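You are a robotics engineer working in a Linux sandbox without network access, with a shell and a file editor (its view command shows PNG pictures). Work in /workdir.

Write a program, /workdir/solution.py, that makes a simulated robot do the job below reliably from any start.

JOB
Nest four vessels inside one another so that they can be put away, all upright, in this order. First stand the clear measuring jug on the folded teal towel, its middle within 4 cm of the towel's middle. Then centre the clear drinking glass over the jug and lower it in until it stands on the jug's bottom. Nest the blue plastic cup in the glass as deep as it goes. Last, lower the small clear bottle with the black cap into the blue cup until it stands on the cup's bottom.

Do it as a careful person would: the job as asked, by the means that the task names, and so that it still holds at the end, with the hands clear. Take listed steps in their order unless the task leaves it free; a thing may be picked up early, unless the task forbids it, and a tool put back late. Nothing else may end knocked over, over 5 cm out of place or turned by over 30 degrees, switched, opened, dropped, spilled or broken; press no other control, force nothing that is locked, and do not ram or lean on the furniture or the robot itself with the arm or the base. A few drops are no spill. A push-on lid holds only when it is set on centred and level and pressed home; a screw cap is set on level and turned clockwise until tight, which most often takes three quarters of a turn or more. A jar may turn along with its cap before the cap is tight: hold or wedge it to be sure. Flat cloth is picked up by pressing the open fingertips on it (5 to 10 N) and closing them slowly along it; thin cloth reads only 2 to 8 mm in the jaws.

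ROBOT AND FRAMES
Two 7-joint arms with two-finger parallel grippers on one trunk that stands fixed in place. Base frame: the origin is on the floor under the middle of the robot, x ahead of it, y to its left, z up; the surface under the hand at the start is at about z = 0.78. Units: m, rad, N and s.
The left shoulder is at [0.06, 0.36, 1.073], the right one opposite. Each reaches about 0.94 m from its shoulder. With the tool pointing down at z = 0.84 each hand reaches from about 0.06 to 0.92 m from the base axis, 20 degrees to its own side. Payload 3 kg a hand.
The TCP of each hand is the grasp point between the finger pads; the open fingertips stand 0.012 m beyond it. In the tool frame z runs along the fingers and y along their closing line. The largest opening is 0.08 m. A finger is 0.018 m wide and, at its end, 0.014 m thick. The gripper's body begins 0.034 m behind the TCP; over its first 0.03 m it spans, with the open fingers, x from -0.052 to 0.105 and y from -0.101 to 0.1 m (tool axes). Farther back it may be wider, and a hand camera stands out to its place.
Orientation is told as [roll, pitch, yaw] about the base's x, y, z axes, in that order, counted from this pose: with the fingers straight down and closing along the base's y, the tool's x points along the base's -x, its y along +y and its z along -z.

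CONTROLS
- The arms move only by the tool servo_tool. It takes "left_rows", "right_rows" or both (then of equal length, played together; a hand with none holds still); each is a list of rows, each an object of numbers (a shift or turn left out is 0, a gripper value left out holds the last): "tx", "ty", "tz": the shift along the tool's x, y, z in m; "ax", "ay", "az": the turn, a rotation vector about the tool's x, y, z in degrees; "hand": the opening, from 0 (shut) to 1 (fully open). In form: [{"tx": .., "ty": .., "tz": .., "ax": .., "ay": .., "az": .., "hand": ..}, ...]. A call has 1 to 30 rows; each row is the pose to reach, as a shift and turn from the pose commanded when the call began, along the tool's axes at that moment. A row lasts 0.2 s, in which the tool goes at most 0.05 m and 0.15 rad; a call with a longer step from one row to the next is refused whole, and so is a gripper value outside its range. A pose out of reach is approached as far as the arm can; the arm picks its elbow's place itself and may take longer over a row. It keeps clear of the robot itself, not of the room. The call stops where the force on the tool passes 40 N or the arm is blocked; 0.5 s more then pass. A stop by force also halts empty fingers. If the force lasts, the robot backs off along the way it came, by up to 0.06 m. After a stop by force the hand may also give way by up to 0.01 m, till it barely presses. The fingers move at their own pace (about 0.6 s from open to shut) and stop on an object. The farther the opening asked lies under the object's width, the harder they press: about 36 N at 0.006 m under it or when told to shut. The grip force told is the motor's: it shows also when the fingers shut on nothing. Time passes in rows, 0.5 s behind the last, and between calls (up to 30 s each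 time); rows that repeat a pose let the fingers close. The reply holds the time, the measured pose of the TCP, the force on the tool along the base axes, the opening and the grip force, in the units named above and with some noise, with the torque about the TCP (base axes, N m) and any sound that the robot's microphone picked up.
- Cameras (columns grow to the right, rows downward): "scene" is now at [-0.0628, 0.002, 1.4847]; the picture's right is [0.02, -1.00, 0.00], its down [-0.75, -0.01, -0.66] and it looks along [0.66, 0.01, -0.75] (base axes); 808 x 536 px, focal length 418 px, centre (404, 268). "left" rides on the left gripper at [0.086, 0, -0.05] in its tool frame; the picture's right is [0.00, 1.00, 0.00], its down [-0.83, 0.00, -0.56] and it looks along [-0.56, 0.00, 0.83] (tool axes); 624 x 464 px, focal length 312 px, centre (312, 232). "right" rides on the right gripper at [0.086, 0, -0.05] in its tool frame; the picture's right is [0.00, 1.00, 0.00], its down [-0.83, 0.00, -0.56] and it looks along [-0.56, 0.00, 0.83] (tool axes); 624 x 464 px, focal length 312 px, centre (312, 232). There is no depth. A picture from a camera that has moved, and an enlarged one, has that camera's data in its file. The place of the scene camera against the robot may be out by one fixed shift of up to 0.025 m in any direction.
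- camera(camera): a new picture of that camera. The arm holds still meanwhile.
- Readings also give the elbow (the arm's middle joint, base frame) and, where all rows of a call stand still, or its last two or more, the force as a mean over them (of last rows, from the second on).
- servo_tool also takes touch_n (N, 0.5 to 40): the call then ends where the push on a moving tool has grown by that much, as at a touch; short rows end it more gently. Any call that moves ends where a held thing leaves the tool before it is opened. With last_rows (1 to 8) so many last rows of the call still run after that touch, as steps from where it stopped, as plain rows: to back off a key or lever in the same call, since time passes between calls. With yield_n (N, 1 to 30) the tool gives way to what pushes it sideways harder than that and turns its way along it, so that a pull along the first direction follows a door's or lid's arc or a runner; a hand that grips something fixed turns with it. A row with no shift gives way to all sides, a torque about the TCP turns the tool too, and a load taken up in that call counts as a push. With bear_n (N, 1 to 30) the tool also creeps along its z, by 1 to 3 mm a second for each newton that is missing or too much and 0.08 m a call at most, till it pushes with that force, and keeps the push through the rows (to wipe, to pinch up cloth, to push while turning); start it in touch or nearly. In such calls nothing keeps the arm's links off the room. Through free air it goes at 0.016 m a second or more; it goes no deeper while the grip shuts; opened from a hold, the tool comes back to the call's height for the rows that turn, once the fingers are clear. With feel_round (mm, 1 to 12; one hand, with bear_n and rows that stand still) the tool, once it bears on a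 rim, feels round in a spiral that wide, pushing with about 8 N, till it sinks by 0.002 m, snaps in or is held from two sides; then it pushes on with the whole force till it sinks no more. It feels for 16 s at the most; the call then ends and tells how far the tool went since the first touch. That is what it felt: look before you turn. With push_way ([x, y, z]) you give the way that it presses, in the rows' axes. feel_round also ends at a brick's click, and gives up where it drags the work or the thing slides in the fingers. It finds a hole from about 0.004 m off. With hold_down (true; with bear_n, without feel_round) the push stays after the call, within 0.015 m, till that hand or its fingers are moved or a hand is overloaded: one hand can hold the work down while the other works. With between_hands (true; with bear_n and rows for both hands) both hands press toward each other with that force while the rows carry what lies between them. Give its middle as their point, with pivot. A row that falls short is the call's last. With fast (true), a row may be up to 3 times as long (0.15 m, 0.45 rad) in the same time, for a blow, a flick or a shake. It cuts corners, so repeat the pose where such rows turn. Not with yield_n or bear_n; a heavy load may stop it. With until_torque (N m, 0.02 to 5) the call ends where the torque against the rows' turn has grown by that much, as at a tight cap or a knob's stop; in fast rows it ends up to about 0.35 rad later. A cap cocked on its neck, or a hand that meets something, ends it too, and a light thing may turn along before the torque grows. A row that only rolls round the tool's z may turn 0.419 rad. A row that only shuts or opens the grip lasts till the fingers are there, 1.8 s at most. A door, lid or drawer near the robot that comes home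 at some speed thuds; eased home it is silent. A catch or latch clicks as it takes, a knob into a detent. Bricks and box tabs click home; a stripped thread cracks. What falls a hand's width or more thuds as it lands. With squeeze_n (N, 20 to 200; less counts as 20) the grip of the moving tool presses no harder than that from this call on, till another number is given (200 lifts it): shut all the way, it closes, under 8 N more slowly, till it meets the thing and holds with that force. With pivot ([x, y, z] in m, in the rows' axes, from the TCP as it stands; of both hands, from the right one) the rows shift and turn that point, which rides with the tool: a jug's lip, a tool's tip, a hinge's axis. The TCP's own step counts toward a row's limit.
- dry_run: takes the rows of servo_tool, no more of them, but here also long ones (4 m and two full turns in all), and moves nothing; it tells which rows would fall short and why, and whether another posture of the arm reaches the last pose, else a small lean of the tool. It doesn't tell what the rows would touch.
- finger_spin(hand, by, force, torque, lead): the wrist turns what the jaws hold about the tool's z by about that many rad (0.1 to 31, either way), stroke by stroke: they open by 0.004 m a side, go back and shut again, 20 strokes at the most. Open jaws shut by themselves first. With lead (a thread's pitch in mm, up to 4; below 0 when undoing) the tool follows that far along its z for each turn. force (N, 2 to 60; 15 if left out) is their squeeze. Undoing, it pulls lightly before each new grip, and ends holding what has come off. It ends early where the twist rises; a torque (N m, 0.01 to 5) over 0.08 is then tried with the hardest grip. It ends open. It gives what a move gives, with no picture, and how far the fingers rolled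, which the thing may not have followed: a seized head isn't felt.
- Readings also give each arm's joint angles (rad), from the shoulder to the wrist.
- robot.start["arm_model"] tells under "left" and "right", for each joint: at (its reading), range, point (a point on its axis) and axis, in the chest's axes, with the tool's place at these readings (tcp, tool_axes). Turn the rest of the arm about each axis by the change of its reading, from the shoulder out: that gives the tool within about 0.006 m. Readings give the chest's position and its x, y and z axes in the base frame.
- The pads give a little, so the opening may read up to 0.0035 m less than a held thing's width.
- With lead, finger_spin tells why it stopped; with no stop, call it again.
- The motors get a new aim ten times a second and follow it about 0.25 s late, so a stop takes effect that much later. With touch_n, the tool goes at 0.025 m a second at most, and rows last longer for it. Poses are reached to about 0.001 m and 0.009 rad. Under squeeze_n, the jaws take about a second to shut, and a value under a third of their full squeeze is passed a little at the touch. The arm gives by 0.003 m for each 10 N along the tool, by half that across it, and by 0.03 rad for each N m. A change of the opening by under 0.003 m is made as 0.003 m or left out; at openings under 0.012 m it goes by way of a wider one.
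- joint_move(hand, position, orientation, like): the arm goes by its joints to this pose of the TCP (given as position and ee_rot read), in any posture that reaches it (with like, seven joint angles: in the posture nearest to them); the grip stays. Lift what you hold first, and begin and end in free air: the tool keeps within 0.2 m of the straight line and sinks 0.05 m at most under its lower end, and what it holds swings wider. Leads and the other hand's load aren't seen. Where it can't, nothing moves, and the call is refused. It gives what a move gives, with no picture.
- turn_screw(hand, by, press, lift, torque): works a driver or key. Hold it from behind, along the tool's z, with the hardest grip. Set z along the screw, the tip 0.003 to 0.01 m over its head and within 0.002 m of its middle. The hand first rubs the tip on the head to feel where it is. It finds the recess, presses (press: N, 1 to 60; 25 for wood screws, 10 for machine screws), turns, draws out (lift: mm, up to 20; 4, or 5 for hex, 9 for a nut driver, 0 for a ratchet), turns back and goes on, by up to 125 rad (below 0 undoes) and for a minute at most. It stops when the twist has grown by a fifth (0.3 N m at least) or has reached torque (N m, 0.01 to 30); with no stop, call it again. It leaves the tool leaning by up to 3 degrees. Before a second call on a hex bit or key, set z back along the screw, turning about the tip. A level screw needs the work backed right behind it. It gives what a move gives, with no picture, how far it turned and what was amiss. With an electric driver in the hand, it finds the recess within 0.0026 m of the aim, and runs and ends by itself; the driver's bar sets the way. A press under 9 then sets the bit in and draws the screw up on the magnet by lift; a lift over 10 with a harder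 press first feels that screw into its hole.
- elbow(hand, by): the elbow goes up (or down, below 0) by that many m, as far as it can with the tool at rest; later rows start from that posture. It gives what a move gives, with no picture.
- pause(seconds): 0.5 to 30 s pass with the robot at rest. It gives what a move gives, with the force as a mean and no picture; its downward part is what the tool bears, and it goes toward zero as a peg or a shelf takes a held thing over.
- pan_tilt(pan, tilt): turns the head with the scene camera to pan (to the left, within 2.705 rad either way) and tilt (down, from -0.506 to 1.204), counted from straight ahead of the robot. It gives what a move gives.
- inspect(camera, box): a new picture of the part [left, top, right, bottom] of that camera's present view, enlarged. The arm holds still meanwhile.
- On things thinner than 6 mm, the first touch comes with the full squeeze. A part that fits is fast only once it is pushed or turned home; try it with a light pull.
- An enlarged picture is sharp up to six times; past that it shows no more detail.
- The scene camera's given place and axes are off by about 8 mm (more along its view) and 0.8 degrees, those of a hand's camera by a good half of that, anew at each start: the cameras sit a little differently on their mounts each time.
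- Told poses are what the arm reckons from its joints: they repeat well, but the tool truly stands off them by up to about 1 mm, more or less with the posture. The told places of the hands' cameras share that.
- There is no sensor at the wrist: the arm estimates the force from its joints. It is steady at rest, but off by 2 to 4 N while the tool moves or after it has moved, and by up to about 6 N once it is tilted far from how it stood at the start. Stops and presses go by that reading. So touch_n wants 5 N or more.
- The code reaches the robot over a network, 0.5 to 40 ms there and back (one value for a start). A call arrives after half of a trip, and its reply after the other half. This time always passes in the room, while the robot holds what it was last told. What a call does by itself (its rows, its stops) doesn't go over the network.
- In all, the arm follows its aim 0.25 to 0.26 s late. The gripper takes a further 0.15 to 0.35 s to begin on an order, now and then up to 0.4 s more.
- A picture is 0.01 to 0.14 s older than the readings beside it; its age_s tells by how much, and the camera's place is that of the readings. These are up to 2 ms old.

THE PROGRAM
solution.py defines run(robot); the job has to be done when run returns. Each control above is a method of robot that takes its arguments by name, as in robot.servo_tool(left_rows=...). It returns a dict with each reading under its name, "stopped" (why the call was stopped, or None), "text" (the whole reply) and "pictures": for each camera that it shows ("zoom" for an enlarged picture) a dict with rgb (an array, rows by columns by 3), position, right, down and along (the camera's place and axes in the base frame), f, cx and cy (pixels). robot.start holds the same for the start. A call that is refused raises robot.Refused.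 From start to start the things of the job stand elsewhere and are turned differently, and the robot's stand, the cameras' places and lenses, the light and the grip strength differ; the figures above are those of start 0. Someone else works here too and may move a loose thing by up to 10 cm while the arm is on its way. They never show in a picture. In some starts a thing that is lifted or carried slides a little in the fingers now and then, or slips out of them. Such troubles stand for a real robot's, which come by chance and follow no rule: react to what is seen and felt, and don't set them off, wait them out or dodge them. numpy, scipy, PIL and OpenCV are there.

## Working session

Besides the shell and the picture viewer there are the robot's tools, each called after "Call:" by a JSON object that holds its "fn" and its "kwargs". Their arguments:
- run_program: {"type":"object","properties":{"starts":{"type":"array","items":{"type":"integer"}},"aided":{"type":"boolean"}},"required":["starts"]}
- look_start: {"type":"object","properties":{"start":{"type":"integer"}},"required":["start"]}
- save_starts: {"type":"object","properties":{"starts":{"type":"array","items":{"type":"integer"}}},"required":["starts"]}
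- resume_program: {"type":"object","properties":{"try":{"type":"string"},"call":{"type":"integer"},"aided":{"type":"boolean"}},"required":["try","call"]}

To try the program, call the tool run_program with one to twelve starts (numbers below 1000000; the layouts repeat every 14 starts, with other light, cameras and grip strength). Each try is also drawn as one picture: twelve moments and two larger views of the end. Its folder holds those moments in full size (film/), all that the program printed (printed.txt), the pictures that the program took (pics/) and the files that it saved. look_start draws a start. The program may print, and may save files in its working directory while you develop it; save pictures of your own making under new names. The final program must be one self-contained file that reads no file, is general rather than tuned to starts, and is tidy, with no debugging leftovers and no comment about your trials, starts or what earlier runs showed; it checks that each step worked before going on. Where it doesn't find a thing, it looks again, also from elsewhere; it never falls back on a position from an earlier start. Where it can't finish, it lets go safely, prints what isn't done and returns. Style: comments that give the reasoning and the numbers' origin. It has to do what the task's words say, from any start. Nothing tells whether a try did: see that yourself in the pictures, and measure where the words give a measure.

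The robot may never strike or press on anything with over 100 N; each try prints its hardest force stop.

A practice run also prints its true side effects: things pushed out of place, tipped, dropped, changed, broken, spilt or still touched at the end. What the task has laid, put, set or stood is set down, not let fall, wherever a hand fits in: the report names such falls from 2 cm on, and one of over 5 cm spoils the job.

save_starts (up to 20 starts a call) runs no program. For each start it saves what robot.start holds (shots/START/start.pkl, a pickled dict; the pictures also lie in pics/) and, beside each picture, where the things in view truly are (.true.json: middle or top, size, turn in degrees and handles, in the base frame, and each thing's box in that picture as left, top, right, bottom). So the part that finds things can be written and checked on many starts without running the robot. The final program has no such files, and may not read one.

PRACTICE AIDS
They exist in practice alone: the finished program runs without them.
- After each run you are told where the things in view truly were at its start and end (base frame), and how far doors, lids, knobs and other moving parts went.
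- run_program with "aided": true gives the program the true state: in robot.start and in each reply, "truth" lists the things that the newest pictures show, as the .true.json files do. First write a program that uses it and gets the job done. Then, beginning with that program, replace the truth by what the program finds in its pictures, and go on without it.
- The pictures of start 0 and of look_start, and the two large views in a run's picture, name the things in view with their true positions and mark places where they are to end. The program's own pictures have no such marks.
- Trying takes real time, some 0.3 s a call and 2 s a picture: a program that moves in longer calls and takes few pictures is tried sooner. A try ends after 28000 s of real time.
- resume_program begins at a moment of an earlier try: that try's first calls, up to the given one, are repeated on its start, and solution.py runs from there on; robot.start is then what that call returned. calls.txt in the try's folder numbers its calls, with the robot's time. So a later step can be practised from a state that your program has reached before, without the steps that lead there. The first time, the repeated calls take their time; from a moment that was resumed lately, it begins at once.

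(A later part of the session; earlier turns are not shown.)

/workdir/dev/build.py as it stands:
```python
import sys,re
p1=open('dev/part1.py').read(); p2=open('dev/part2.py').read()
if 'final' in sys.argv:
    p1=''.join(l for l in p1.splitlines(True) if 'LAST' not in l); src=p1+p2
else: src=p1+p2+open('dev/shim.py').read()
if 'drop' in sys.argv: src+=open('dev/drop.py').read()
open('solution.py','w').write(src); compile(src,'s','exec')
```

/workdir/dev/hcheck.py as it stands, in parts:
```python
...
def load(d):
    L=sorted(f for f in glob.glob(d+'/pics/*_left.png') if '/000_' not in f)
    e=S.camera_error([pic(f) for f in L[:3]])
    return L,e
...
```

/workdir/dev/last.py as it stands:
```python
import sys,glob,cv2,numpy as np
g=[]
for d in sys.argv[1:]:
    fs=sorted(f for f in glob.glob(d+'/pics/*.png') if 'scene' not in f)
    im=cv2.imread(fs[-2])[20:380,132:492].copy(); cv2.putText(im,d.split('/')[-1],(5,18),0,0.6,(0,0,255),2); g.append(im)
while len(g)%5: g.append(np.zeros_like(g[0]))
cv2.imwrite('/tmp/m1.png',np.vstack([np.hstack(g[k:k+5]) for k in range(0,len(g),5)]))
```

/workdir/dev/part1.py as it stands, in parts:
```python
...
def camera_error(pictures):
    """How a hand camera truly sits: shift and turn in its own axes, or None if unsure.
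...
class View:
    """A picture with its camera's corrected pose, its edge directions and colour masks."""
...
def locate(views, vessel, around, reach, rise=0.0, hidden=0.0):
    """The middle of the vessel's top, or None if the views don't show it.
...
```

Call:
{"fn": "resume_program", "kwargs": {"try": "037_start9", "call": 111}}

```text
start 9: the program ran to its end; ended at 331 s after 114 calls; force stops 0; side effects: none; picture: runs/039_start9/film.png
truly, at the start (base frame, m): measuring jug middle [0.687, 0.424, 0.852], turned -161.0 degrees; folded hand towel middle [0.733, 0.097, 0.807], turned 63.0 degrees; tooth glass middle [0.757, -0.197, 0.845], turned 51.0 degrees; plastic cup middle [0.811, -0.364, 0.83], turned 46.0 degrees; travel bottle middle [0.66, -0.35, 0.819], turned -180.0 degrees; travel bottle cap middle [0.66, -0.35, 0.854], turned 180.0 degrees
truly, at the end (base frame, m): measuring jug middle [0.71, 0.088, 0.908], turned 165.0 degrees; folded hand towel middle [0.733, 0.097, 0.807], turned 63.0 degrees; tooth glass middle [0.72, 0.081, 0.904], turned 72.0 degrees; plastic cup middle [0.72, 0.081, 0.9], turned 79.0 degrees
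truly, parts that move: dryer switch slides from 0 (shut) to 12 (open) mm: 0 at the start, 0 to 0 on the way, 0 at the end; left top drawer slides from 0 (shut) to 380 (open) mm: 0 at the start, 0 to 0 on the way, 0 at the end; monday lid turns from 0 (shut) to 115 (open) degrees: -0 at the start, -0 to -0 on the way, -0 at the end; tuesday lid turns from 0 (shut) to 115 (open) degrees: -0 at the start, -0 to -0 on the way, -0 at the end; wednesday lid turns from 0 (shut) to 115 (open) degrees: -0 at the start, -0 to -0 on the way, -0 at the end; thursday lid turns from 0 (shut) to 115 (open) degrees: -0 at the start, -0 to -0 on the way, -0 at the end; sunday lid turns from 0 (shut) to 115 (open) degrees: -0 at the start, -0 to -0 on the way, -0 at the end; right top drawer slides from 0 (shut) to 380 (open) mm: 0 at the start, 0 to 0 on the way, 0 at the end
Done: bottle in cup in glass in jug, on the towel.
```

```bash
cd /workdir && grep "see fallen\|see bottle" runs/039_start9/log.txt; python3 dev/build.py final && echo "leftovers:" && (grep -nE "LAST|_log|open\(|truth|pickle|DROP" solution.py; awk 'length>100' solution.py; true) && wc -l solution.py && (python3 -m pyflakes solution.py 2>/dev/null; true) && cp solution.py dev/solution_040.py && sed -n 368,384p solution.py
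```

```text
   see bottle 1 0.13 None score 0.42
   see bottle 6 (0.25, 0.7) None score 0.39
   see fallen 6 None 85 score 0.39
   see bottle 6 (0.25, 0.7) None score 0.40
   see fallen 6 None 85 score 0.40
   see bottle 6 (0.25, 0.7) None score 0.31
   see fallen 6 [0.8315, -0.3967, 0.804] 86 score 0.50
   see fallen 2 [0.8339, -0.4001, 0.804] 86 score 0.70
   see fallen 2 [0.6522, -0.3469, 0.804] 271 score 0.74
   see bottle 1 0.13 [0.6543, -0.3552, 0.861] score 0.94
   see bottle 1 0.02 [0.6549, -0.3552, 0.861] score 0.93
   see bottle 1 0.02 [0.6564, -0.3549, 0.861] score 0.91
   see bottle 2 0.025 [0.7175, 0.0831, 0.9338] score 0.79
   see bottle 1 0.006 [0.7179, 0.0829, 0.935] score 0.85
leftovers:
964 solution.py
    cover = -1
    for angle in np.radians(np.arange(0, 180, 4)):
        box = ((abs(x * np.cos(angle) + y * np.sin(angle)) < length / 2)
               & (abs(y * np.cos(angle) - x * np.sin(angle)) < width / 2)).astype(np.float32)
        mean = cv2.filter2D(teal, -1, box / box.sum(), borderType=cv2.BORDER_CONSTANT)
        cover = np.maximum(cover, mean)
    if cover.max() < 0.45:      # 1 is all teal, -1 none; a load may hide a part of it
        return None
    return at_height(places[cover > cover.max() - 0.01].mean(0), COUNTER + thickness)


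# ------------------------------------------------------------------------------ motion

TIP = 0.012                         # the fingertips stand this far beyond the TCP
DOWN = np.diag([-1.0, 1.0, -1.0])   # the tool's axes at orientation [0, 0, 0]
TOUCH = 7.0                         # N: just above the 2 to 4 N error of a moving arm
# An empty hand travels with its tips 5 cm above the jug's rim on the towel.
```

Call:
{"fn": "run_program", "kwargs": {"starts": [87,88,89,90,91,92,93,94,95,96,97,98]}}

```text
start 87: the program ran to its end; ended at 167 s after 109 calls; force stops 0; side effects: none; picture: runs/040_start87/film.png
truly, at the start (base frame, m): measuring jug middle [0.778, 0.448, 0.852], turned -80.0 degrees; folded hand towel middle [0.701, 0.055, 0.807], turned 85.0 degrees; tooth glass middle [0.667, -0.258, 0.845], turned -9.0 degrees; plastic cup middle [0.802, -0.32, 0.83], turned -81.0 degrees; travel bottle middle [0.71, -0.4, 0.819], turned 180.0 degrees; travel bottle cap middle [0.71, -0.4, 0.854], turned 180.0 degrees
truly, at the end (base frame, m): measuring jug middle [0.702, 0.045, 0.908], turned -92.0 degrees; folded hand towel middle [0.701, 0.055, 0.807], turned 85.0 degrees; tooth glass middle [0.704, 0.058, 0.904], turned 14.0 degrees; plastic cup middle [0.704, 0.058, 0.9], turned -50.0 degrees
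truly, parts that move: dryer switch slides from 0 (shut) to 12 (open) mm: 0 at the start, 0 to 0 on the way, 0 at the end; left top drawer slides from 0 (shut) to 380 (open) mm: 0 at the start, 0 to 0 on the way, 0 at the end; toothbrush button slides from 0 (shut) to 2 (open) mm: -0 at the start, -0 to -0 on the way, -0 at the end; monday lid turns from 0 (shut) to 115 (open) degrees: -0 at the start, -0 to -0 on the way, -0 at the end; tuesday lid turns from 0 (shut) to 115 (open) degrees: -0 at the start, -0 to -0 on the way, -0 at the end; wednesday lid turns from 0 (shut) to 115 (open) degrees: -0 at the start, -0 to -0 on the way, -0 at the end; thursday lid turns from 0 (shut) to 115 (open) degrees: -0 at the start, -0 to -0 on the way, -0 at the end; friday lid turns from 0 (shut) to 115 (open) degrees: -0 at the start, -0 to -0 on the way, -0 at the end
Done: bottle in cup in glass in jug, on the towel.

start 88: the program ran to its end; ended at 180 s after 120 calls; force stops 0; side effects: none; picture: runs/040_start88/film.png
truly, at the start (base frame, m): measuring jug middle [0.732, 0.373, 0.852], turned 113.0 degrees; folded hand towel middle [0.692, 0.12, 0.807], turned -93.0 degrees; tooth glass middle [0.822, -0.208, 0.845], turned 97.0 degrees; plastic cup middle [0.794, -0.533, 0.83], turned -45.0 degrees; travel bottle middle [0.71, -0.35, 0.819], turned -180.0 degrees; travel bottle cap middle [0.71, -0.35, 0.854], turned 180.0 degrees
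truly, at the end (base frame, m): measuring jug middle [0.682, 0.119, 0.908], turned 91.0 degrees; folded hand towel middle [0.692, 0.12, 0.807], turned -93.0 degrees; tooth glass middle [0.68, 0.102, 0.904], turned 111.0 degrees; plastic cup middle [0.68, 0.102, 0.9], turned 4.0 degrees
truly, parts that move: dryer switch slides from 0 (shut) to 12 (open) mm: 0 at the start, 0 to 0 on the way, 0 at the end; left top drawer slides from 0 (shut) to 380 (open) mm: 0 at the start, 0 to 0 on the way, 0 at the end; toothbrush button slides from 0 (shut) to 2 (open) mm: -0 at the start, -0 to -0 on the way, -0 at the end; tuesday lid turns from 0 (shut) to 115 (open) degrees: -0 at the start, -0 to -0 on the way, -0 at the end; wednesday lid turns from 0 (shut) to 115 (open) degrees: -0 at the start, -0 to -0 on the way, -0 at the end; thursday lid turns from 0 (shut) to 115 (open) degrees: -0 at the start, -0 to -0 on the way, -0 at the end; friday lid turns from 0 (shut) to 115 (open) degrees: -0 at the start, -0 to -0 on the way, -0 at the end; saturday lid turns from 0 (shut) to 115 (open) degrees: -0 at the start, -0 to -0 on the way, -0 at the end
Done: bottle in cup in glass in jug, on the towel.

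start 89: the program ran to its end; ended at 167 s after 109 calls; force stops 0; side effects: none; picture: runs/040_start89/film.png
truly, at the start (base frame, m): measuring jug middle [0.827, 0.288, 0.852], turned 170.0 degrees; folded hand towel middle [0.73, 0.004, 0.807], turned 175.0 degrees; tooth glass middle [0.804, -0.206, 0.845], turned 28.0 degrees; plastic cup middle [0.846, -0.404, 0.83], turned 179.0 degrees; travel bottle middle [0.71, -0.35, 0.819], turned -180.0 degrees; travel bottle cap middle [0.71, -0.35, 0.854], turned 180.0 degrees
truly, at the end (base frame, m): measuring jug middle [0.726, 0.008, 0.908], turned 112.0 degrees; folded hand towel middle [0.73, 0.004, 0.807], turned 175.0 degrees; tooth glass middle [0.728, -0.004, 0.904], turned 51.0 degrees; plastic cup middle [0.728, -0.004, 0.9], turned -139.0 degrees; travel bottle middle [0.728, -0.003, 0.893], turned -153.0 degrees
truly, parts that move: dryer switch slides from 0 (shut) to 12 (open) mm: 0 at the start, 0 to 0 on the way, 0 at the end; toothbrush button slides from 0 (shut) to 2 (open) mm: -0 at the start, -0 to -0 on the way, -0 at the end; left top drawer slides from 0 (shut) to 380 (open) mm: 0 at the start, 0 to 0 on the way, 0 at the end; monday lid turns from 0 (shut) to 115 (open) degrees: -0 at the start, -0 to -0 on the way, -0 at the end; tuesday lid turns from 0 (shut) to 115 (open) degrees: -0 at the start, -0 to -0 on the way, -0 at the end; wednesday lid turns from 0 (shut) to 115 (open) degrees: -0 at the start, -0 to -0 on the way, -0 at the end; thursday lid turns from 0 (shut) to 115 (open) degrees: -0 at the start, -0 to -0 on the way, -0 at the end; friday lid turns from 0 (shut) to 115 (open) degrees: -0 at the start, -0 to -0 on the way,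 -0 at the end
Done: bottle in cup in glass in jug, on the towel.

start 90: the program ran to its end; ended at 174 s after 117 calls; force stops 0; side effects: none; picture: runs/040_start90/film.png
truly, at the start (base frame, m): measuring jug middle [0.606, 0.33, 0.852], turned -173.0 degrees; folded hand towel middle [0.654, 0.051, 0.807], turned -155.0 degrees; tooth glass middle [0.607, -0.249, 0.845], turned 110.0 degrees; plastic cup middle [0.791, -0.355, 0.83], turned -11.0 degrees; travel bottle middle [0.66, -0.35, 0.819], turned -180.0 degrees; travel bottle cap middle [0.66, -0.35, 0.854], turned 180.0 degrees
truly, at the end (base frame, m): measuring jug middle [0.649, 0.049, 0.908], turned 167.0 degrees; folded hand towel middle [0.654, 0.051, 0.807], turned -155.0 degrees; tooth glass middle [0.662, 0.041, 0.904], turned 134.0 degrees; plastic cup middle [0.662, 0.041, 0.9], turned 19.0 degrees
truly, parts that move: dryer switch slides from 0 (shut) to 12 (open) mm: 0 at the start, 0 to 0 on the way, 0 at the end; left top drawer slides from 0 (shut) to 380 (open) mm: 0 at the start, 0 to 0 on the way, 0 at the end; monday lid turns from 0 (shut) to 115 (open) degrees: -0 at the start, -0 to -0 on the way, -0 at the end; tuesday lid turns from 0 (shut) to 115 (open) degrees: -0 at the start, -0 to -0 on the way, -0 at the end; toothbrush button slides from 0 (shut) to 2 (open) mm: -0 at the start, -0 to -0 on the way, -0 at the end; wednesday lid turns from 0 (shut) to 115 (open) degrees: -0 at the start, -0 to -0 on the way, -0 at the end; thursday lid turns from 0 (shut) to 115 (open) degrees: -0 at the start, -0 to -0 on the way, -0 at the end; friday lid turns from 0 (shut) to 115 (open) degrees: -0 at the start, -0 to -0 on the way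, -0 at the end
Done: bottle in cup in glass in jug, on the towel.

start 91: the program ran to its end; ended at 159 s after 109 calls; force stops 0; side effects: none; picture: runs/040_start91/film.png
truly, at the start (base frame, m): measuring jug middle [0.661, 0.305, 0.852], turned 92.0 degrees; folded hand towel middle [0.721, -0.003, 0.807], turned -101.0 degrees; tooth glass middle [0.819, -0.23, 0.845], turned 79.0 degrees; plastic cup middle [0.693, -0.223, 0.83], turned -129.0 degrees; travel bottle middle [0.71, -0.4, 0.819], turned -180.0 degrees; travel bottle cap middle [0.71, -0.4, 0.854], turned 180.0 degrees
truly, at the end (base frame, m): measuring jug middle [0.725, 0.005, 0.908], turned 85.0 degrees; folded hand towel middle [0.721, -0.003, 0.807], turned -101.0 degrees; tooth glass middle [0.721, -0.01, 0.904], turned 99.0 degrees; plastic cup middle [0.721, -0.01, 0.9], turned -113.0 degrees; travel bottle middle [0.721, -0.012, 0.893], turned -147.0 degrees
truly, parts that move: dryer switch slides from 0 (shut) to 12 (open) mm: 0 at the start, 0 to 0 on the way, 0 at the end; left top drawer slides from 0 (shut) to 380 (open) mm: 0 at the start, 0 to 0 on the way, 0 at the end; monday lid turns from 0 (shut) to 115 (open) degrees: -0 at the start, -0 to -0 on the way, -0 at the end; tuesday lid turns from 0 (shut) to 115 (open) degrees: -0 at the start, -0 to -0 on the way, -0 at the end; wednesday lid turns from 0 (shut) to 115 (open) degrees: -0 at the start, -0 to -0 on the way, -0 at the end; thursday lid turns from 0 (shut) to 115 (open) degrees: -0 at the start, -0 to -0 on the way, -0 at the end; friday lid turns from 0 (shut) to 115 (open) degrees: -0 at the start, -0 to -0 on the way, -0 at the end; saturday lid turns from 0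 (shut) to 115 (open) degrees: -0 at the start, -0 to -0 on the way, -0 at the end
Done: bottle in cup in glass in jug, on the towel.

start 92: the program ran to its end; ended at 164 s after 109 calls; force stops 0; side effects: none; picture: runs/040_start92/film.png
truly, at the start (base frame, m): measuring jug middle [0.771, 0.322, 0.852], turned 136.0 degrees; folded hand towel middle [0.803, 0.041, 0.807], turned 5.0 degrees; tooth glass middle [0.774, -0.195, 0.845], turned -109.0 degrees; plastic cup middle [0.87, -0.465, 0.83], turned 92.0 degrees; travel bottle middle [0.76, -0.35, 0.819], turned -180.0 degrees; travel bottle cap middle [0.76, -0.35, 0.854], turned 180.0 degrees
truly, at the end (base frame, m): measuring jug middle [0.777, 0.04, 0.908], turned 115.0 degrees; folded hand towel middle [0.803, 0.041, 0.807], turned 5.0 degrees; tooth glass middle [0.782, 0.029, 0.904], turned -95.0 degrees; plastic cup middle [0.782, 0.029, 0.9], turned 129.0 degrees
truly, parts that move: dryer switch slides from 0 (shut) to 12 (open) mm: 0 at the start, 0 to 0 on the way, 0 at the end; left top drawer slides from 0 (shut) to 380 (open) mm: 0 at the start, 0 to 0 on the way, 0 at the end; toothbrush button slides from 0 (shut) to 2 (open) mm: -0 at the start, -0 to -0 on the way, -0 at the end; monday lid turns from 0 (shut) to 115 (open) degrees: -0 at the start, -0 to -0 on the way, -0 at the end; tuesday lid turns from 0 (shut) to 115 (open) degrees: -0 at the start, -0 to -0 on the way, -0 at the end; wednesday lid turns from 0 (shut) to 115 (open) degrees: -0 at the start, -0 to -0 on the way, -0 at the end; thursday lid turns from 0 (shut) to 115 (open) degrees: -0 at the start, -0 to -0 on the way, -0 at the end; friday lid turns from 0 (shut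) to 115 (open) degrees: -0 at the start, -0 to -0 on the way, -0 at the end
Done: bottle in cup in glass in jug, on the towel.

start 93: the program ran to its end; ended at 165 s after 109 calls; force stops 0; side effects: none; picture: runs/040_start93/film.png
truly, at the start (base frame, m): measuring jug middle [0.687, 0.424, 0.852], turned -161.0 degrees; folded hand towel middle [0.733, 0.097, 0.807], turned 63.0 degrees; tooth glass middle [0.757, -0.197, 0.845], turned 51.0 degrees; plastic cup middle [0.811, -0.364, 0.83], turned 46.0 degrees; travel bottle middle [0.66, -0.35, 0.819], turned 180.0 degrees; travel bottle cap middle [0.66, -0.35, 0.854], turned 180.0 degrees
truly, at the end (base frame, m): measuring jug middle [0.709, 0.086, 0.908], turned 165.0 degrees; folded hand towel middle [0.733, 0.097, 0.807], turned 63.0 degrees; tooth glass middle [0.723, 0.082, 0.904], turned 72.0 degrees; plastic cup middle [0.723, 0.082, 0.9], turned 81.0 degrees; travel bottle middle [0.724, 0.081, 0.893], turned -148.0 degrees
truly, parts that move: dryer switch slides from 0 (shut) to 12 (open) mm: 0 at the start, 0 to 0 on the way, 0 at the end; left top drawer slides from 0 (shut) to 380 (open) mm: 0 at the start, 0 to 0 on the way, 0 at the end; toothbrush button slides from 0 (shut) to 2 (open) mm: -0 at the start, -0 to -0 on the way, -0 at the end; monday lid turns from 0 (shut) to 115 (open) degrees: -0 at the start, -0 to -0 on the way, -0 at the end; tuesday lid turns from 0 (shut) to 115 (open) degrees: -0 at the start, -0 to -0 on the way, -0 at the end; wednesday lid turns from 0 (shut) to 115 (open) degrees: -0 at the start, -0 to -0 on the way, -0 at the end; thursday lid turns from 0 (shut) to 115 (open) degrees: -0 at the start, -0 to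 -0 on the way, -0 at the end; friday lid turns from 0 (shut) to 115 (open) degrees: -0 at the start, -0 to -0 on the way, -0 at the end
Done: bottle in cup in glass in jug, on the towel.

start 94: the program ran to its end; ended at 169 s after 109 calls; force stops 0; side effects: none; picture: runs/040_start94/film.png
truly, at the start (base frame, m): measuring jug middle [0.668, 0.31, 0.852], turned -42.0 degrees; folded hand towel middle [0.794, 0.028, 0.807], turned 179.0 degrees; tooth glass middle [0.794, -0.238, 0.845], turned -34.0 degrees; plastic cup middle [0.639, -0.315, 0.83], turned -16.0 degrees; travel bottle middle [0.71, -0.4, 0.819], turned 180.0 degrees; travel bottle cap middle [0.71, -0.4, 0.854], turned 180.0 degrees
truly, at the end (base frame, m): measuring jug middle [0.782, 0.011, 0.908], turned -63.0 degrees; folded hand towel middle [0.794, 0.028, 0.807], turned 179.0 degrees; tooth glass middle [0.774, 0.023, 0.904], turned -17.0 degrees; plastic cup middle [0.774, 0.023, 0.9], turned 6.0 degrees
truly, parts that move: dryer switch slides from 0 (shut) to 12 (open) mm: 0 at the start, 0 to 0 on the way, 0 at the end; left top drawer slides from 0 (shut) to 380 (open) mm: 0 at the start, 0 to 0 on the way, 0 at the end; monday lid turns from 0 (shut) to 115 (open) degrees: -0 at the start, -0 to -0 on the way, -0 at the end; tuesday lid turns from 0 (shut) to 115 (open) degrees: -0 at the start, -0 to -0 on the way, -0 at the end; toothbrush button slides from 0 (shut) to 2 (open) mm: -0 at the start, -0 to -0 on the way, -0 at the end; wednesday lid turns from 0 (shut) to 115 (open) degrees: -0 at the start, -0 to -0 on the way, -0 at the end; thursday lid turns from 0 (shut) to 115 (open) degrees: -0 at the start, -0 to -0 on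 the way, -0 at the end; friday lid turns from 0 (shut) to 115 (open) degrees: -0 at the start, -0 to -0 on the way, -0 at the end
Done: bottle in cup in glass in jug, on the towel.

start 95: the program ran to its end; ended at 167 s after 109 calls; force stops 0; side effects: none; picture: runs/040_start95/film.png
truly, at the start (base frame, m): measuring jug middle [0.746, 0.492, 0.852], turned 166.0 degrees; folded hand towel middle [0.748, 0.102, 0.807], turned -105.0 degrees; tooth glass middle [0.65, -0.17, 0.845], turned -145.0 degrees; plastic cup middle [0.687, -0.538, 0.83], turned -47.0 degrees; travel bottle middle [0.71, -0.4, 0.819], turned 180.0 degrees; travel bottle cap middle [0.71, -0.4, 0.854], turned 180.0 degrees
truly, at the end (base frame, m): measuring jug middle [0.734, 0.099, 0.908], turned 114.0 degrees; folded hand towel middle [0.748, 0.102, 0.807], turned -105.0 degrees; tooth glass middle [0.739, 0.086, 0.904], turned -129.0 degrees; plastic cup middle [0.739, 0.086, 0.9], turned 4.0 degrees
truly, parts that move: dryer switch slides from 0 (shut) to 12 (open) mm: 0 at the start, 0 to 0 on the way, 0 at the end; left top drawer slides from 0 (shut) to 380 (open) mm: 0 at the start, 0 to 0 on the way, 0 at the end; toothbrush button slides from 0 (shut) to 2 (open) mm: -0 at the start, -0 to -0 on the way, -0 at the end; monday lid turns from 0 (shut) to 115 (open) degrees: -0 at the start, -0 to -0 on the way, -0 at the end; tuesday lid turns from 0 (shut) to 115 (open) degrees: -0 at the start, -0 to -0 on the way, -0 at the end; wednesday lid turns from 0 (shut) to 115 (open) degrees: -0 at the start, -0 to -0 on the way, -0 at the end; thursday lid turns from 0 (shut) to 115 (open) degrees: -0 at the start, -0 to -0 on the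 way, -0 at the end; friday lid turns from 0 (shut) to 115 (open) degrees: -0 at the start, -0 to -0 on the way, -0 at the end
Done: bottle in cup in glass in jug, on the towel.

start 96: the program ran to its end; ended at 165 s after 109 calls; force stops 0; side effects: none; picture: runs/040_start96/film.png
truly, at the start (base frame, m): measuring jug middle [0.695, 0.366, 0.852], turned -145.0 degrees; folded hand towel middle [0.799, 0.08, 0.807], turned 178.0 degrees; tooth glass middle [0.65, -0.18, 0.845], turned -11.0 degrees; plastic cup middle [0.749, -0.452, 0.83], turned 19.0 degrees; travel bottle middle [0.71, -0.35, 0.819], turned 180.0 degrees
truly, at the end (base frame, m): measuring jug middle [0.776, 0.068, 0.908], turned 162.0 degrees; folded hand towel middle [0.799, 0.08, 0.807], turned 178.0 degrees; tooth glass middle [0.786, 0.062, 0.904], turned 3.0 degrees; plastic cup middle [0.786, 0.062, 0.9], turned 57.0 degrees; travel bottle middle [0.786, 0.062, 0.893], turned -149.0 degrees
truly, parts that move: dryer switch slides from 0 (shut) to 12 (open) mm: 0 at the start, 0 to 0 on the way, 0 at the end; left top drawer slides from 0 (shut) to 380 (open) mm: 0 at the start, 0 to 0 on the way, 0 at the end; toothbrush button slides from 0 (shut) to 2 (open) mm: -0 at the start, -0 to -0 on the way, -0 at the end; monday lid turns from 0 (shut) to 115 (open) degrees: -0 at the start, -0 to -0 on the way, -0 at the end; tuesday lid turns from 0 (shut) to 115 (open) degrees: -0 at the start, -0 to -0 on the way, -0 at the end; wednesday lid turns from 0 (shut) to 115 (open) degrees: -0 at the start, -0 to -0 on the way, -0 at the end; thursday lid turns from 0 (shut) to 115 (open) degrees: -0 at the start, -0 to -0 on the way, -0 at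 the end; friday lid turns from 0 (shut) to 115 (open) degrees: -0 at the start, -0 to -0 on the way, -0 at the end
Done: bottle in cup in glass in jug, on the towel.

start 97: the program ran to its end; ended at 163 s after 109 calls; force stops 0; side effects: none; picture: runs/040_start97/film.png
truly, at the start (base frame, m): measuring jug middle [0.784, 0.219, 0.852], turned -91.0 degrees; folded hand towel middle [0.769, -0.036, 0.807], turned -85.0 degrees; tooth glass middle [0.696, -0.283, 0.845], turned -79.0 degrees; plastic cup middle [0.83, -0.342, 0.83], turned 29.0 degrees; travel bottle middle [0.71, -0.4, 0.819], turned 180.0 degrees; travel bottle cap middle [0.71, -0.4, 0.854], turned 180.0 degrees
truly, at the end (base frame, m): measuring jug middle [0.759, -0.049, 0.908], turned -95.0 degrees; folded hand towel middle [0.768, -0.036, 0.807], turned -85.0 degrees; tooth glass middle [0.756, -0.036, 0.904], turned -62.0 degrees; plastic cup middle [0.756, -0.036, 0.9], turned 41.0 degrees
truly, parts that move: dryer switch slides from 0 (shut) to 12 (open) mm: 0 at the start, 0 to 0 on the way, 0 at the end; toothbrush button slides from 0 (shut) to 2 (open) mm: -0 at the start, -0 to -0 on the way, -0 at the end; left top drawer slides from 0 (shut) to 380 (open) mm: 0 at the start, 0 to 0 on the way, 0 at the end; monday lid turns from 0 (shut) to 115 (open) degrees: -0 at the start, -0 to -0 on the way, -0 at the end; tuesday lid turns from 0 (shut) to 115 (open) degrees: -0 at the start, -0 to -0 on the way, -0 at the end; wednesday lid turns from 0 (shut) to 115 (open) degrees: -0 at the start, -0 to -0 on the way, -0 at the end; thursday lid turns from 0 (shut) to 115 (open) degrees: -0 at the start, -0 to -0 on the way, -0 at the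 end; friday lid turns from 0 (shut) to 115 (open) degrees: -0 at the start, -0 to -0 on the way, -0 at the end
Done: bottle in cup in glass in jug, on the towel.

start 98: the program ran to its end; ended at 177 s after 112 calls; force stops 0; side effects: none; picture: runs/040_start98/film.png
truly, at the start (base frame, m): measuring jug middle [0.685, 0.391, 0.852], turned -56.0 degrees; folded hand towel middle [0.658, 0.138, 0.807], turned -89.0 degrees; tooth glass middle [0.803, -0.355, 0.845], turned 21.0 degrees; plastic cup middle [0.677, -0.446, 0.83], turned 33.0 degrees; travel bottle middle [0.66, -0.35, 0.819], turned 180.0 degrees; travel bottle cap middle [0.66, -0.35, 0.854], turned 180.0 degrees
truly, at the end (base frame, m): measuring jug middle [0.652, 0.124, 0.908], turned -81.0 degrees; folded hand towel middle [0.658, 0.138, 0.807], turned -89.0 degrees; tooth glass middle [0.648, 0.14, 0.904], turned 62.0 degrees; plastic cup middle [0.648, 0.14, 0.9], turned 82.0 degrees
truly, parts that move: dryer switch slides from 0 (shut) to 12 (open) mm: 0 at the start, 0 to 0 on the way, 0 at the end; left top drawer slides from 0 (shut) to 380 (open) mm: 0 at the start, 0 to 0 on the way, 0 at the end; toothbrush button slides from 0 (shut) to 2 (open) mm: -0 at the start, -0 to -0 on the way, -0 at the end; thursday lid turns from 0 (shut) to 115 (open) degrees: -0 at the start, -0 to -0 on the way, -0 at the end; friday lid turns from 0 (shut) to 115 (open) degrees: -0 at the start, -0 to -0 on the way, -0 at the end; wednesday lid turns from 0 (shut) to 115 (open) degrees: -0 at the start, -0 to -0 on the way, -0 at the end; saturday lid turns from 0 (shut) to 115 (open) degrees: -0 at the start, -0 to -0 on the way, -0 at the end; tuesday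 lid turns from 0 (shut) to 115 (open) degrees: -0 at the start, -0 to -0 on the way, -0 at the end
Done: bottle in cup in glass in jug, on the towel.
```

```bash
cd /workdir && python3 dev/last.py runs/040_start* && cmp solution.py dev/solution_040.py && for s in 87 88 90 98; do echo "== $s"; awk '{printf "%s:%s%s ", $1, $2, substr($4,1,1)} END{print ""}' runs/040_start$s/calls.txt; done; python3 - <<'E'
import numpy as np
J={87:((.702,.045),(.701,.055)),88:((.682,.119),(.692,.12)),89:((.726,.008),(.73,.004)),90:((.649,.049),(.654,.051)),91:((.725,.005),(.721,-.003)),92:((.777,.04),(.803,.041)),93:((.709,.086),(.733,.097)),94:((.782,.011),(.794,.028)),95:((.734,.099),(.748,.102)),96:((.776,.068),(.799,.08)),97:((.759,-.049),(.768,-.036)),98:((.652,.124),(.658,.138))}
print({k:round(100*float(np.linalg.norm(np.subtract(*v))),1) for k,v in J.items()})
E
ls runs/040_start88/pics | tr '\n' ' '; echo; ls runs/040_start90/pics | tr '\n' ' '; echo; ls runs/040_start98/pics | tr '\n' ' '
```

```text
== 87
1:0.9s 2:1.0c 3:3.2s 4:3.2c 5:4.5s 6:4.6c 7:5.8s 8:5.8c 9:7.1s 10:7.2c 11:8.5s 12:8.5c 13:16.4s 14:16.4c 15:18.4s 16:18.5c 17:20.1s 18:20.1c 19:22.2s 20:23.2s 21:25.9s 22:25.9c 23:31.5s 24:32.8s 25:36.1s 26:36.2c 27:39.9s 28:41.4s 29:42.5s 30:43.8s 31:44.9s 32:47.7s 33:48.8s 34:52.4s 35:52.5c 36:53.4s 37:53.5c 38:55.8s 39:55.8c 40:56.8s 41:56.9c 42:58.2s 43:59.2s 44:60.8s 45:60.9c 46:66.4s 47:68.6s 48:71.4s 49:71.4c 50:77.2s 51:80.8s 52:82.4s 53:83.5s 54:84.9s 55:85.8s 56:86.5s 57:88.3s 58:88.3c 59:89.3s 60:89.3c 61:92.2s 62:92.3c 63:93.5s 64:93.5c 65:95.1s 66:96.0s 67:97.4s 68:97.4c 69:103.0s 70:105.2s 71:108.6s 72:108.6c 73:114.0s 74:117.5s 75:119.1s 76:120.2s 77:121.5s 78:122.5s 79:123.2s 80:124.5s 81:124.5c 82:125.5s 83:125.5c 84:128.9s 85:128.9c 86:130.4s 87:130.4c 88:131.6s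 89:132.5s 90:133.8s 91:133.9c 92:135.7s 93:137.9s 94:141.6s 95:141.6c 96:146.8s 97:149.3s 98:150.0s 99:155.6s 100:157.1s 101:158.4s 102:159.3s 103:160.1s 104:161.6s 105:161.6c 106:162.6s 107:162.6c 108:164.3s 109:167.4s 
== 88
1:1.1s 2:1.1c 3:2.5s 4:2.5c 5:3.8s 6:3.8c 7:5.1s 8:5.1c 9:6.5s 10:6.5c 11:8.5s 12:8.5c 13:15.8s 14:15.9c 15:17.2s 16:17.2c 17:18.8s 18:18.8c 19:20.1s 20:21.0s 21:23.7s 22:23.7c 23:29.3s 24:30.6s 25:32.9s 26:32.9c 27:36.3s 28:37.7s 29:38.8s 30:40.1s 31:41.2s 32:43.7s 33:44.8s 34:48.5s 35:48.6c 36:49.7s 37:49.7c 38:52.2s 39:52.2c 40:54.1s 41:54.1c 42:55.4s 43:56.3s 44:57.0s 45:57.0c 46:58.4s 47:58.5c 48:59.5s 49:59.5c 50:61.1s 51:62.0s 52:63.6s 53:63.6c 54:69.2s 55:71.3s 56:73.6s 57:73.6c 58:79.3s 59:82.8s 60:84.5s 61:85.8s 62:87.1s 63:88.0s 64:88.8s 65:90.3s 66:90.3c 67:91.3s 68:91.3c 69:96.2s 70:96.2c 71:98.2s 72:98.2c 73:99.6s 74:100.5s 75:101.8s 76:101.9c 77:107.4s 78:109.5s 79:114.4s 80:114.5c 81:119.7s 82:122.9s 83:124.3s 84:125.4s 85:126.7s 86:127.6s 87:128.3s 88:129.8s 89:129.8c 90:130.8s 91:130.8c 92:134.2s 93:134.2c 94:135.6s 95:135.6c 96:136.8s 97:137.7s 98:139.0s 99:139.0c 100:140.8s 101:143.0s 102:146.8s 103:146.8c 104:151.9s 105:154.5s 106:155.2s 107:160.7s 108:162.3s 109:163.1s 110:168.6s 111:170.1s 112:171.4s 113:172.3s 114:173.0s 115:174.3s 116:174.3c 117:175.2s 118:175.2c 119:176.9s 120:180.2s 
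== 90
1:1.1s 2:1.2c 3:2.5s 4:2.5c 5:3.9s 6:3.9c 7:6.7s 8:6.7c 9:8.8s 10:8.8c 11:10.3s 12:10.3c 13:17.6s 14:17.6c 15:18.9s 16:18.9c 17:20.5s 18:20.5c 19:22.1s 20:23.0s 21:25.7s 22:25.8c 23:31.3s 24:32.7s 25:35.2s 26:35.2c 27:38.9s 28:40.5s 29:41.6s 30:43.0s 31:44.1s 32:46.8s 33:48.4s 34:52.6s 35:52.7c 36:54.4s 37:54.4c 38:56.5s 39:56.5c 40:57.6s 41:57.6c 42:59.2s 43:60.1s 44:61.8s 45:61.9c 46:67.4s 47:69.6s 48:72.1s 49:72.1c 50:77.9s 51:81.4s 52:83.1s 53:84.0s 54:85.3s 55:86.3s 56:87.0s 57:88.5s 58:88.5c 59:89.5s 60:89.5c 61:92.6s 62:92.7c 63:94.1s 64:94.1c 65:95.5s 66:96.8s 67:97.5s 68:97.5c 69:98.5s 70:98.6c 71:99.8s 72:99.8c 73:101.4s 74:102.4s 75:103.7s 76:103.8c 77:109.3s 78:111.6s 79:114.7s 80:114.8c 81:120.0s 82:123.4s 83:124.9s 84:126.0s 85:127.4s 86:128.3s 87:129.0s 88:130.6s 89:130.6c 90:131.6s 91:131.6c 92:134.9s 93:134.9c 94:136.3s 95:136.4c 96:137.5s 97:139.2s 98:140.5s 99:140.6c 100:142.4s 101:144.6s 102:147.9s 103:147.9c 104:153.1s 105:155.8s 106:156.5s 107:162.1s 108:163.4s 109:164.7s 110:165.7s 111:166.4s 112:167.9s 113:167.9c 114:169.7s 115:169.7c 116:171.4s 117:174.3s 
== 98
1:0.9s 2:1.0c 3:2.5s 4:2.5c 5:4.6s 6:4.6c 7:7.4s 8:7.4c 9:9.5s 10:9.5c 11:11.0s 12:11.0c 13:18.4s 14:18.4c 15:20.5s 16:20.5c 17:21.8s 18:21.9c 19:23.2s 20:24.1s 21:26.8s 22:26.8c 23:32.4s 24:33.7s 25:36.0s 26:36.0c 27:39.6s 28:41.1s 29:42.2s 30:43.5s 31:44.6s 32:47.7s 33:49.8s 34:53.7s 35:53.7c 36:54.8s 37:54.8c 38:58.2s 39:58.2c 40:60.0s 41:60.0c 42:61.6s 43:62.5s 44:64.1s 45:64.1c 46:69.7s 47:71.8s 48:75.9s 49:75.9c 50:77.5s 51:77.5c 52:79.1s 53:84.7s 54:88.2s 55:89.6s 56:90.8s 57:92.1s 58:93.0s 59:93.7s 60:95.4s 61:95.4c 62:96.4s 63:96.4c 64:100.1s 65:100.1c 66:101.4s 67:101.4c 68:102.7s 69:103.6s 70:105.0s 71:105.0c 72:110.6s 73:112.7s 74:117.3s 75:117.4c 76:122.6s 77:126.1s 78:127.5s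 79:128.4s 80:129.7s 81:130.6s 82:131.3s 83:132.7s 84:132.7c 85:133.6s 86:133.6c 87:137.2s 88:137.2c 89:138.6s 90:138.6c 91:139.8s 92:140.7s 93:142.0s 94:142.0c 95:144.1s 96:146.2s 97:150.1s 98:150.1c 99:155.2s 100:157.9s 101:158.6s 102:164.2s 103:166.1s 104:167.4s 105:168.3s 106:169.0s 107:170.3s 108:170.3c 109:171.4s 110:171.4c 111:172.9s 112:177.0s 
{87: 1.0, 88: 1.0, 89: 0.6, 90: 0.5, 91: 0.9, 92: 2.6, 93: 2.6, 94: 2.1, 95: 1.4, 96: 2.6, 97: 1.6, 98: 1.5}
000_left.json 000_left.png 000_right.json 000_right.png 000_scene.json 000_scene.png 002_left.json 002_left.png 004_left.json 004_left.png 006_left.json 006_left.png 009_right.json 009_right.png 011_right.json 011_right.png 013_right.json 013_right.png 016_left.json 016_left.png 018_left.json 018_left.png 020_left.json 020_left.png 025_left.json 025_left.png 030_left.json 030_left.png 041_right.json 041_right.png 044_right.json 044_right.png 046_right.json 046_right.png 048_right.json 048_right.png 053_right.json 053_right.png 055_right.json 055_right.png 057_right.json 057_right.png 062_right.json 062_right.png 067_right.json 067_right.png 079_right.json 079_right.png 081_right.json 081_right.png 084_right.json 084_right.png 086_right.json 086_right.png 091_right.json 091_right.png 097_right.json 097_right.png 108_right.json 108_right.png 110_right.json 110_right.png 112_right.json 112_right.png 114_right.json 114_right.png 119_right.json 119_right.png 124_right.json 124_right.png 139_right.json 139_right.png 141_right.json 141_right.png 
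000_left.json 000_left.png 000_right.json 000_right.png 000_scene.json 000_scene.png 002_left.json 002_left.png 004_left.json 004_left.png 006_left.json 006_left.png 009_right.json 009_right.png 011_right.json 011_right.png 013_right.json 013_right.png 016_left.json 016_left.png 018_left.json 018_left.png 020_left.json 020_left.png 025_left.json 025_left.png 030_left.json 030_left.png 042_right.json 042_right.png 044_right.json 044_right.png 046_right.json 046_right.png 048_right.json 048_right.png 053_right.json 053_right.png 058_right.json 058_right.png 070_right.json 070_right.png 072_right.json 072_right.png 074_right.json 074_right.png 077_right.json 077_right.png 081_right.json 081_right.png 083_right.json 083_right.png 086_right.json 086_right.png 090_right.json 090_right.png 095_right.json 095_right.png 106_right.json 106_right.png 108_right.json 108_right.png 111_right.json 111_right.png 113_right.json 113_right.png 117_right.json 117_right.png 122_right.json 122_right.png 134_right.json 134_right.png 136_right.json 136_right.png 
000_left.json 000_left.png 000_right.json 000_right.png 000_scene.json 000_scene.png 002_left.json 002_left.png 004_left.json 004_left.png 006_left.json 006_left.png 009_right.json 009_right.png 011_right.json 011_right.png 013_right.json 013_right.png 016_left.json 016_left.png 018_left.json 018_left.png 020_left.json 020_left.png 025_left.json 025_left.png 030_left.json 030_left.png 042_right.json 042_right.png 044_right.json 044_right.png 046_right.json 046_right.png 049_right.json 049_right.png 053_right.json 053_right.png 059_right.json 059_right.png 061_right.json 061_right.png 073_right.json 073_right.png 076_right.json 076_right.png 078_right.json 078_right.png 080_right.json 080_right.png 085_right.json 085_right.png 091_right.json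 091_right.png 101_right.json 101_right.png 104_right.json 104_right.png 106_right.json 106_right.png 108_right.json 108_right.png 113_right.json 113_right.png 118_right.json 118_right.png 130_right.json 130_right.png 132_right.json 132_right.png 
```

View /tmp/m1.png

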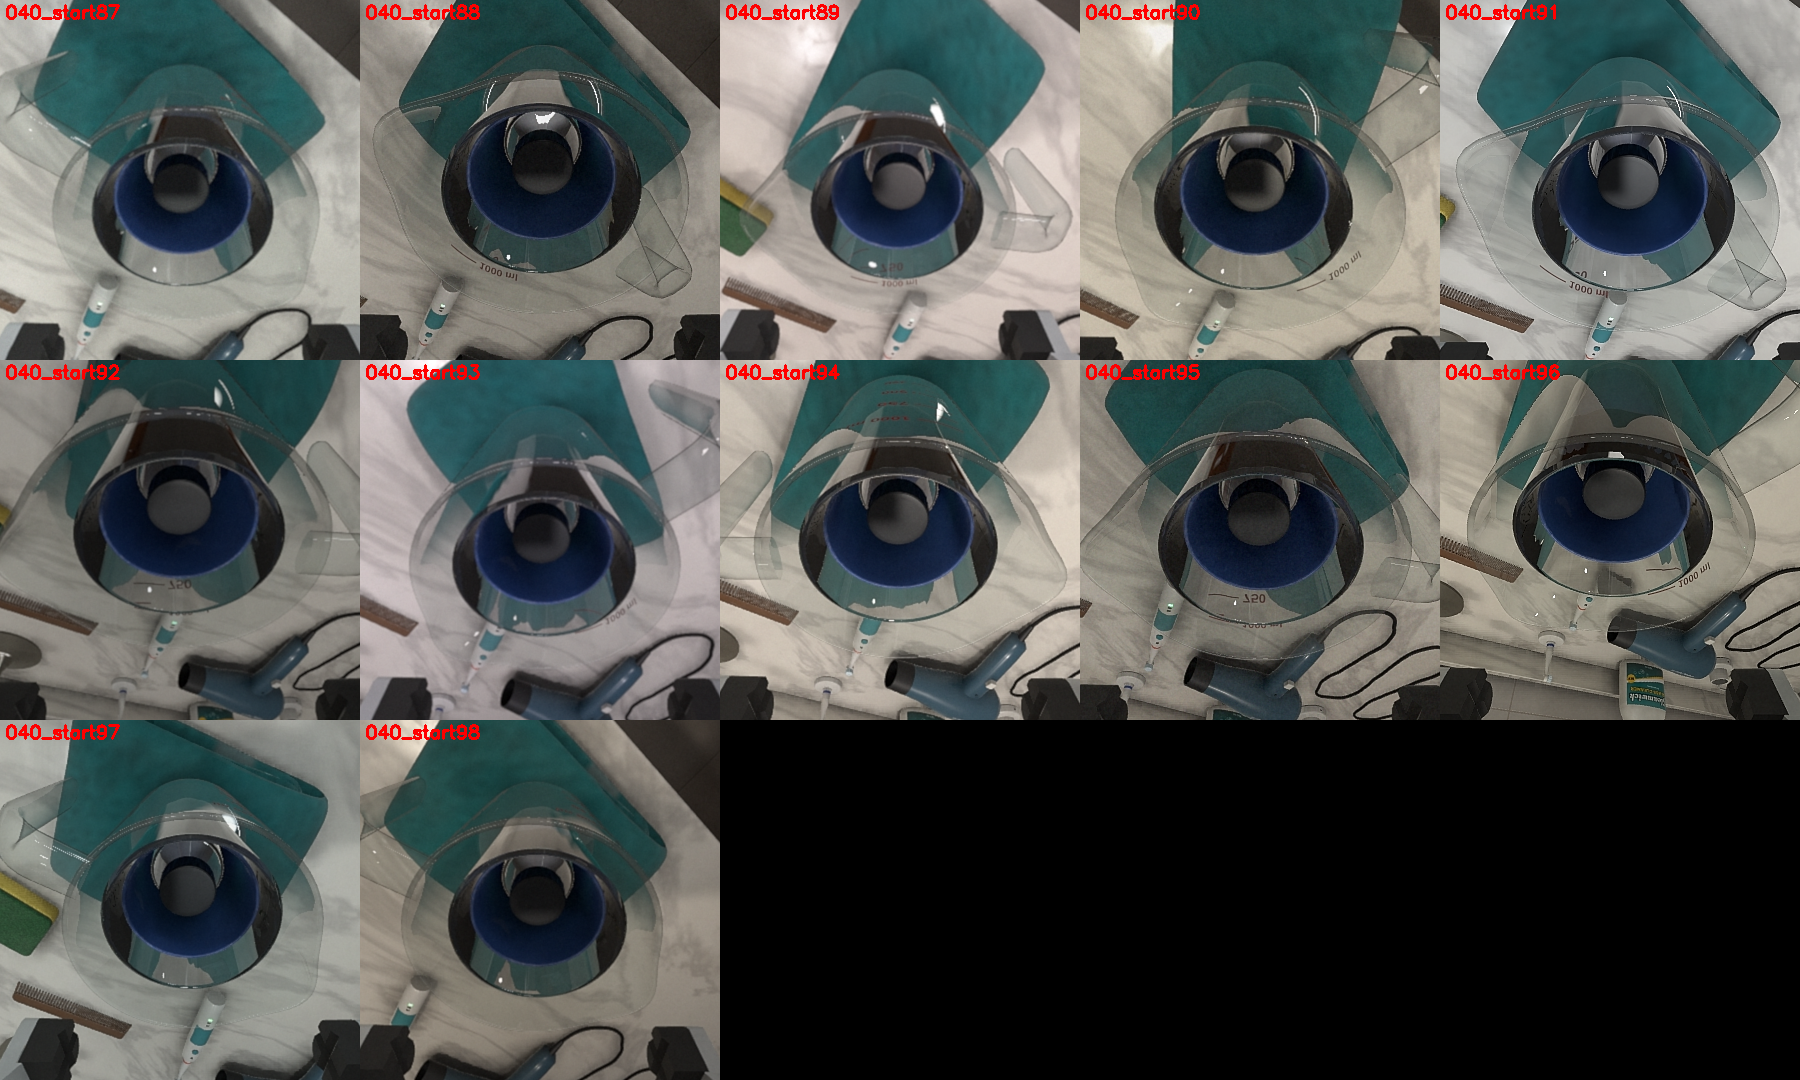

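```bash
cd /workdir && python3 - <<'E'
import cv2,numpy as np
rows=[]
for d,ns in (('88',['046','048','053','055']),('90',['074','077','081','083'])):
    r=[]
    for n in ns:
        im=cv2.imread(f'runs/040_start{d}/pics/{n}_right.png'); im=cv2.resize(im,(468,348)); cv2.putText(im,f'{d} {n}',(5,18),0,0.6,(0,0,255),2); r.append(im)
    rows.append(np.hstack(r))
cv2.imwrite('/tmp/m2.png',np.vstack(rows))
E
python3 - <<'E'
import json,cv2,numpy as np,solution as S
def pic(d,n):
    j=json.load(open(f'/workdir/runs/040_start{d}/pics/{n}_right.json')); j['rgb']=cv2.imread(f'/workdir/runs/040_start{d}/pics/{n}_right.png')[...,::-1].copy()
    return j
for d,v,c,ns in (('88',S.GLASS,(0.822,-0.208,0.91),['046','048','053','055','057']),('90',S.CUP,(0.791,-0.355,0.88),['074','077','081','083','086'])):
    try:
        e=S.camera_error([pic(d,n) for n in ('009','011','013')])
        for n in ns:
            r=S.locate([S.View(pic(d,n),e)],v,np.array(c),0.11); print(d,n,None if r is None else r.round(3))
    except Exception as x: print(d,repr(x), list(pic(d,ns[0]).keys()))
E
```

```text
88 046 [ 0.821 -0.208  0.91 ]
88 048 [ 0.775 -0.119  0.91 ]
88 053 [ 0.775 -0.12   0.91 ]
88 055 [ 0.774 -0.12   0.91 ]
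88 057 [ 0.774 -0.12   0.91 ]
90 074 [ 0.791 -0.356  0.88 ]
90 077 [ 0.751 -0.331  0.88 ]
90 081 [ 0.748 -0.332  0.88 ]
90 083 [ 0.748 -0.333  0.88 ]
90 086 [ 0.75  -0.332  0.88 ]
```

View /tmp/m2.png

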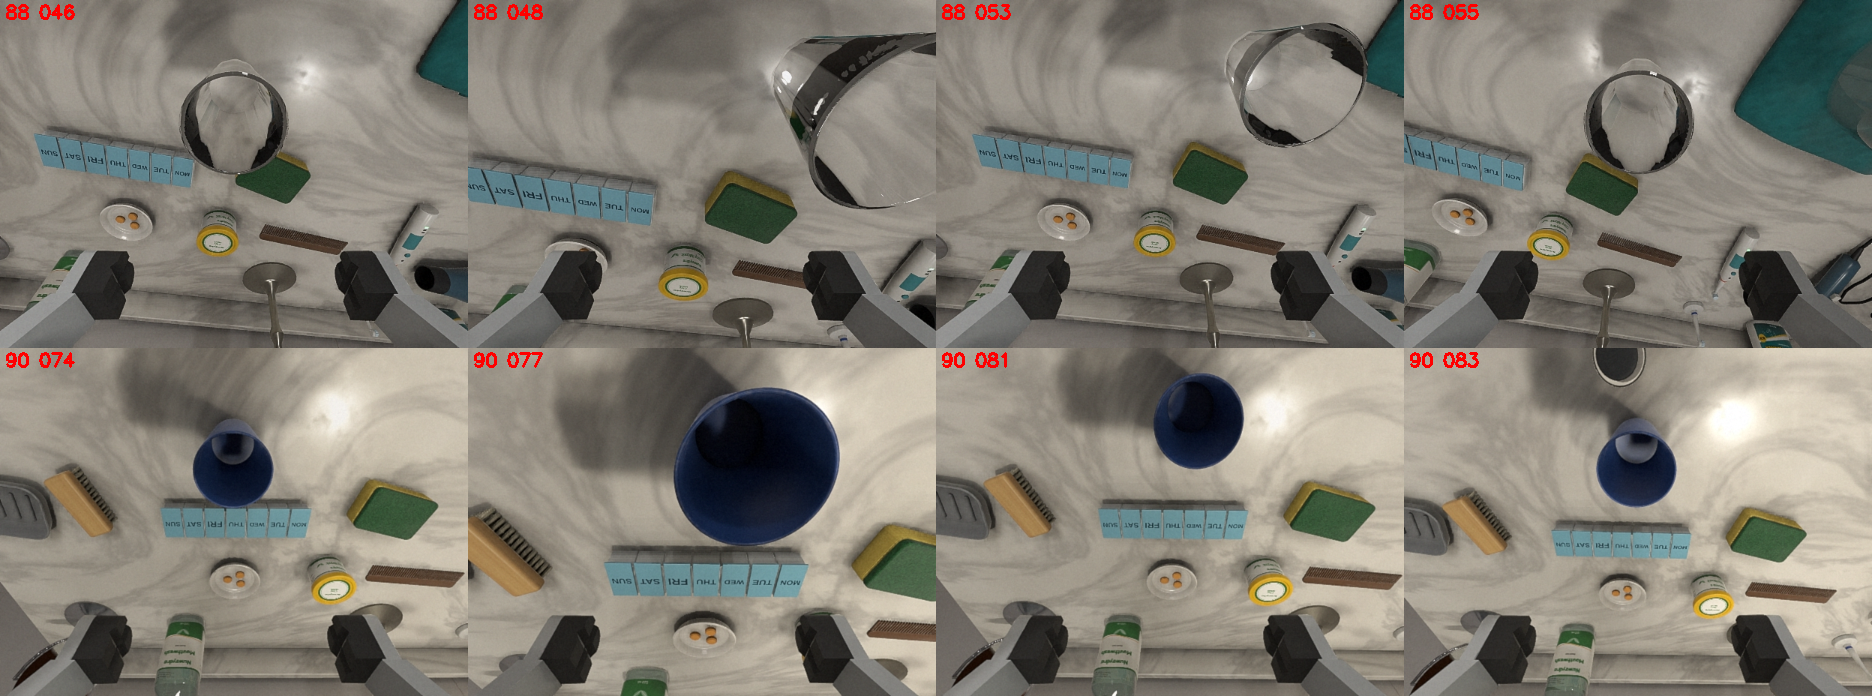

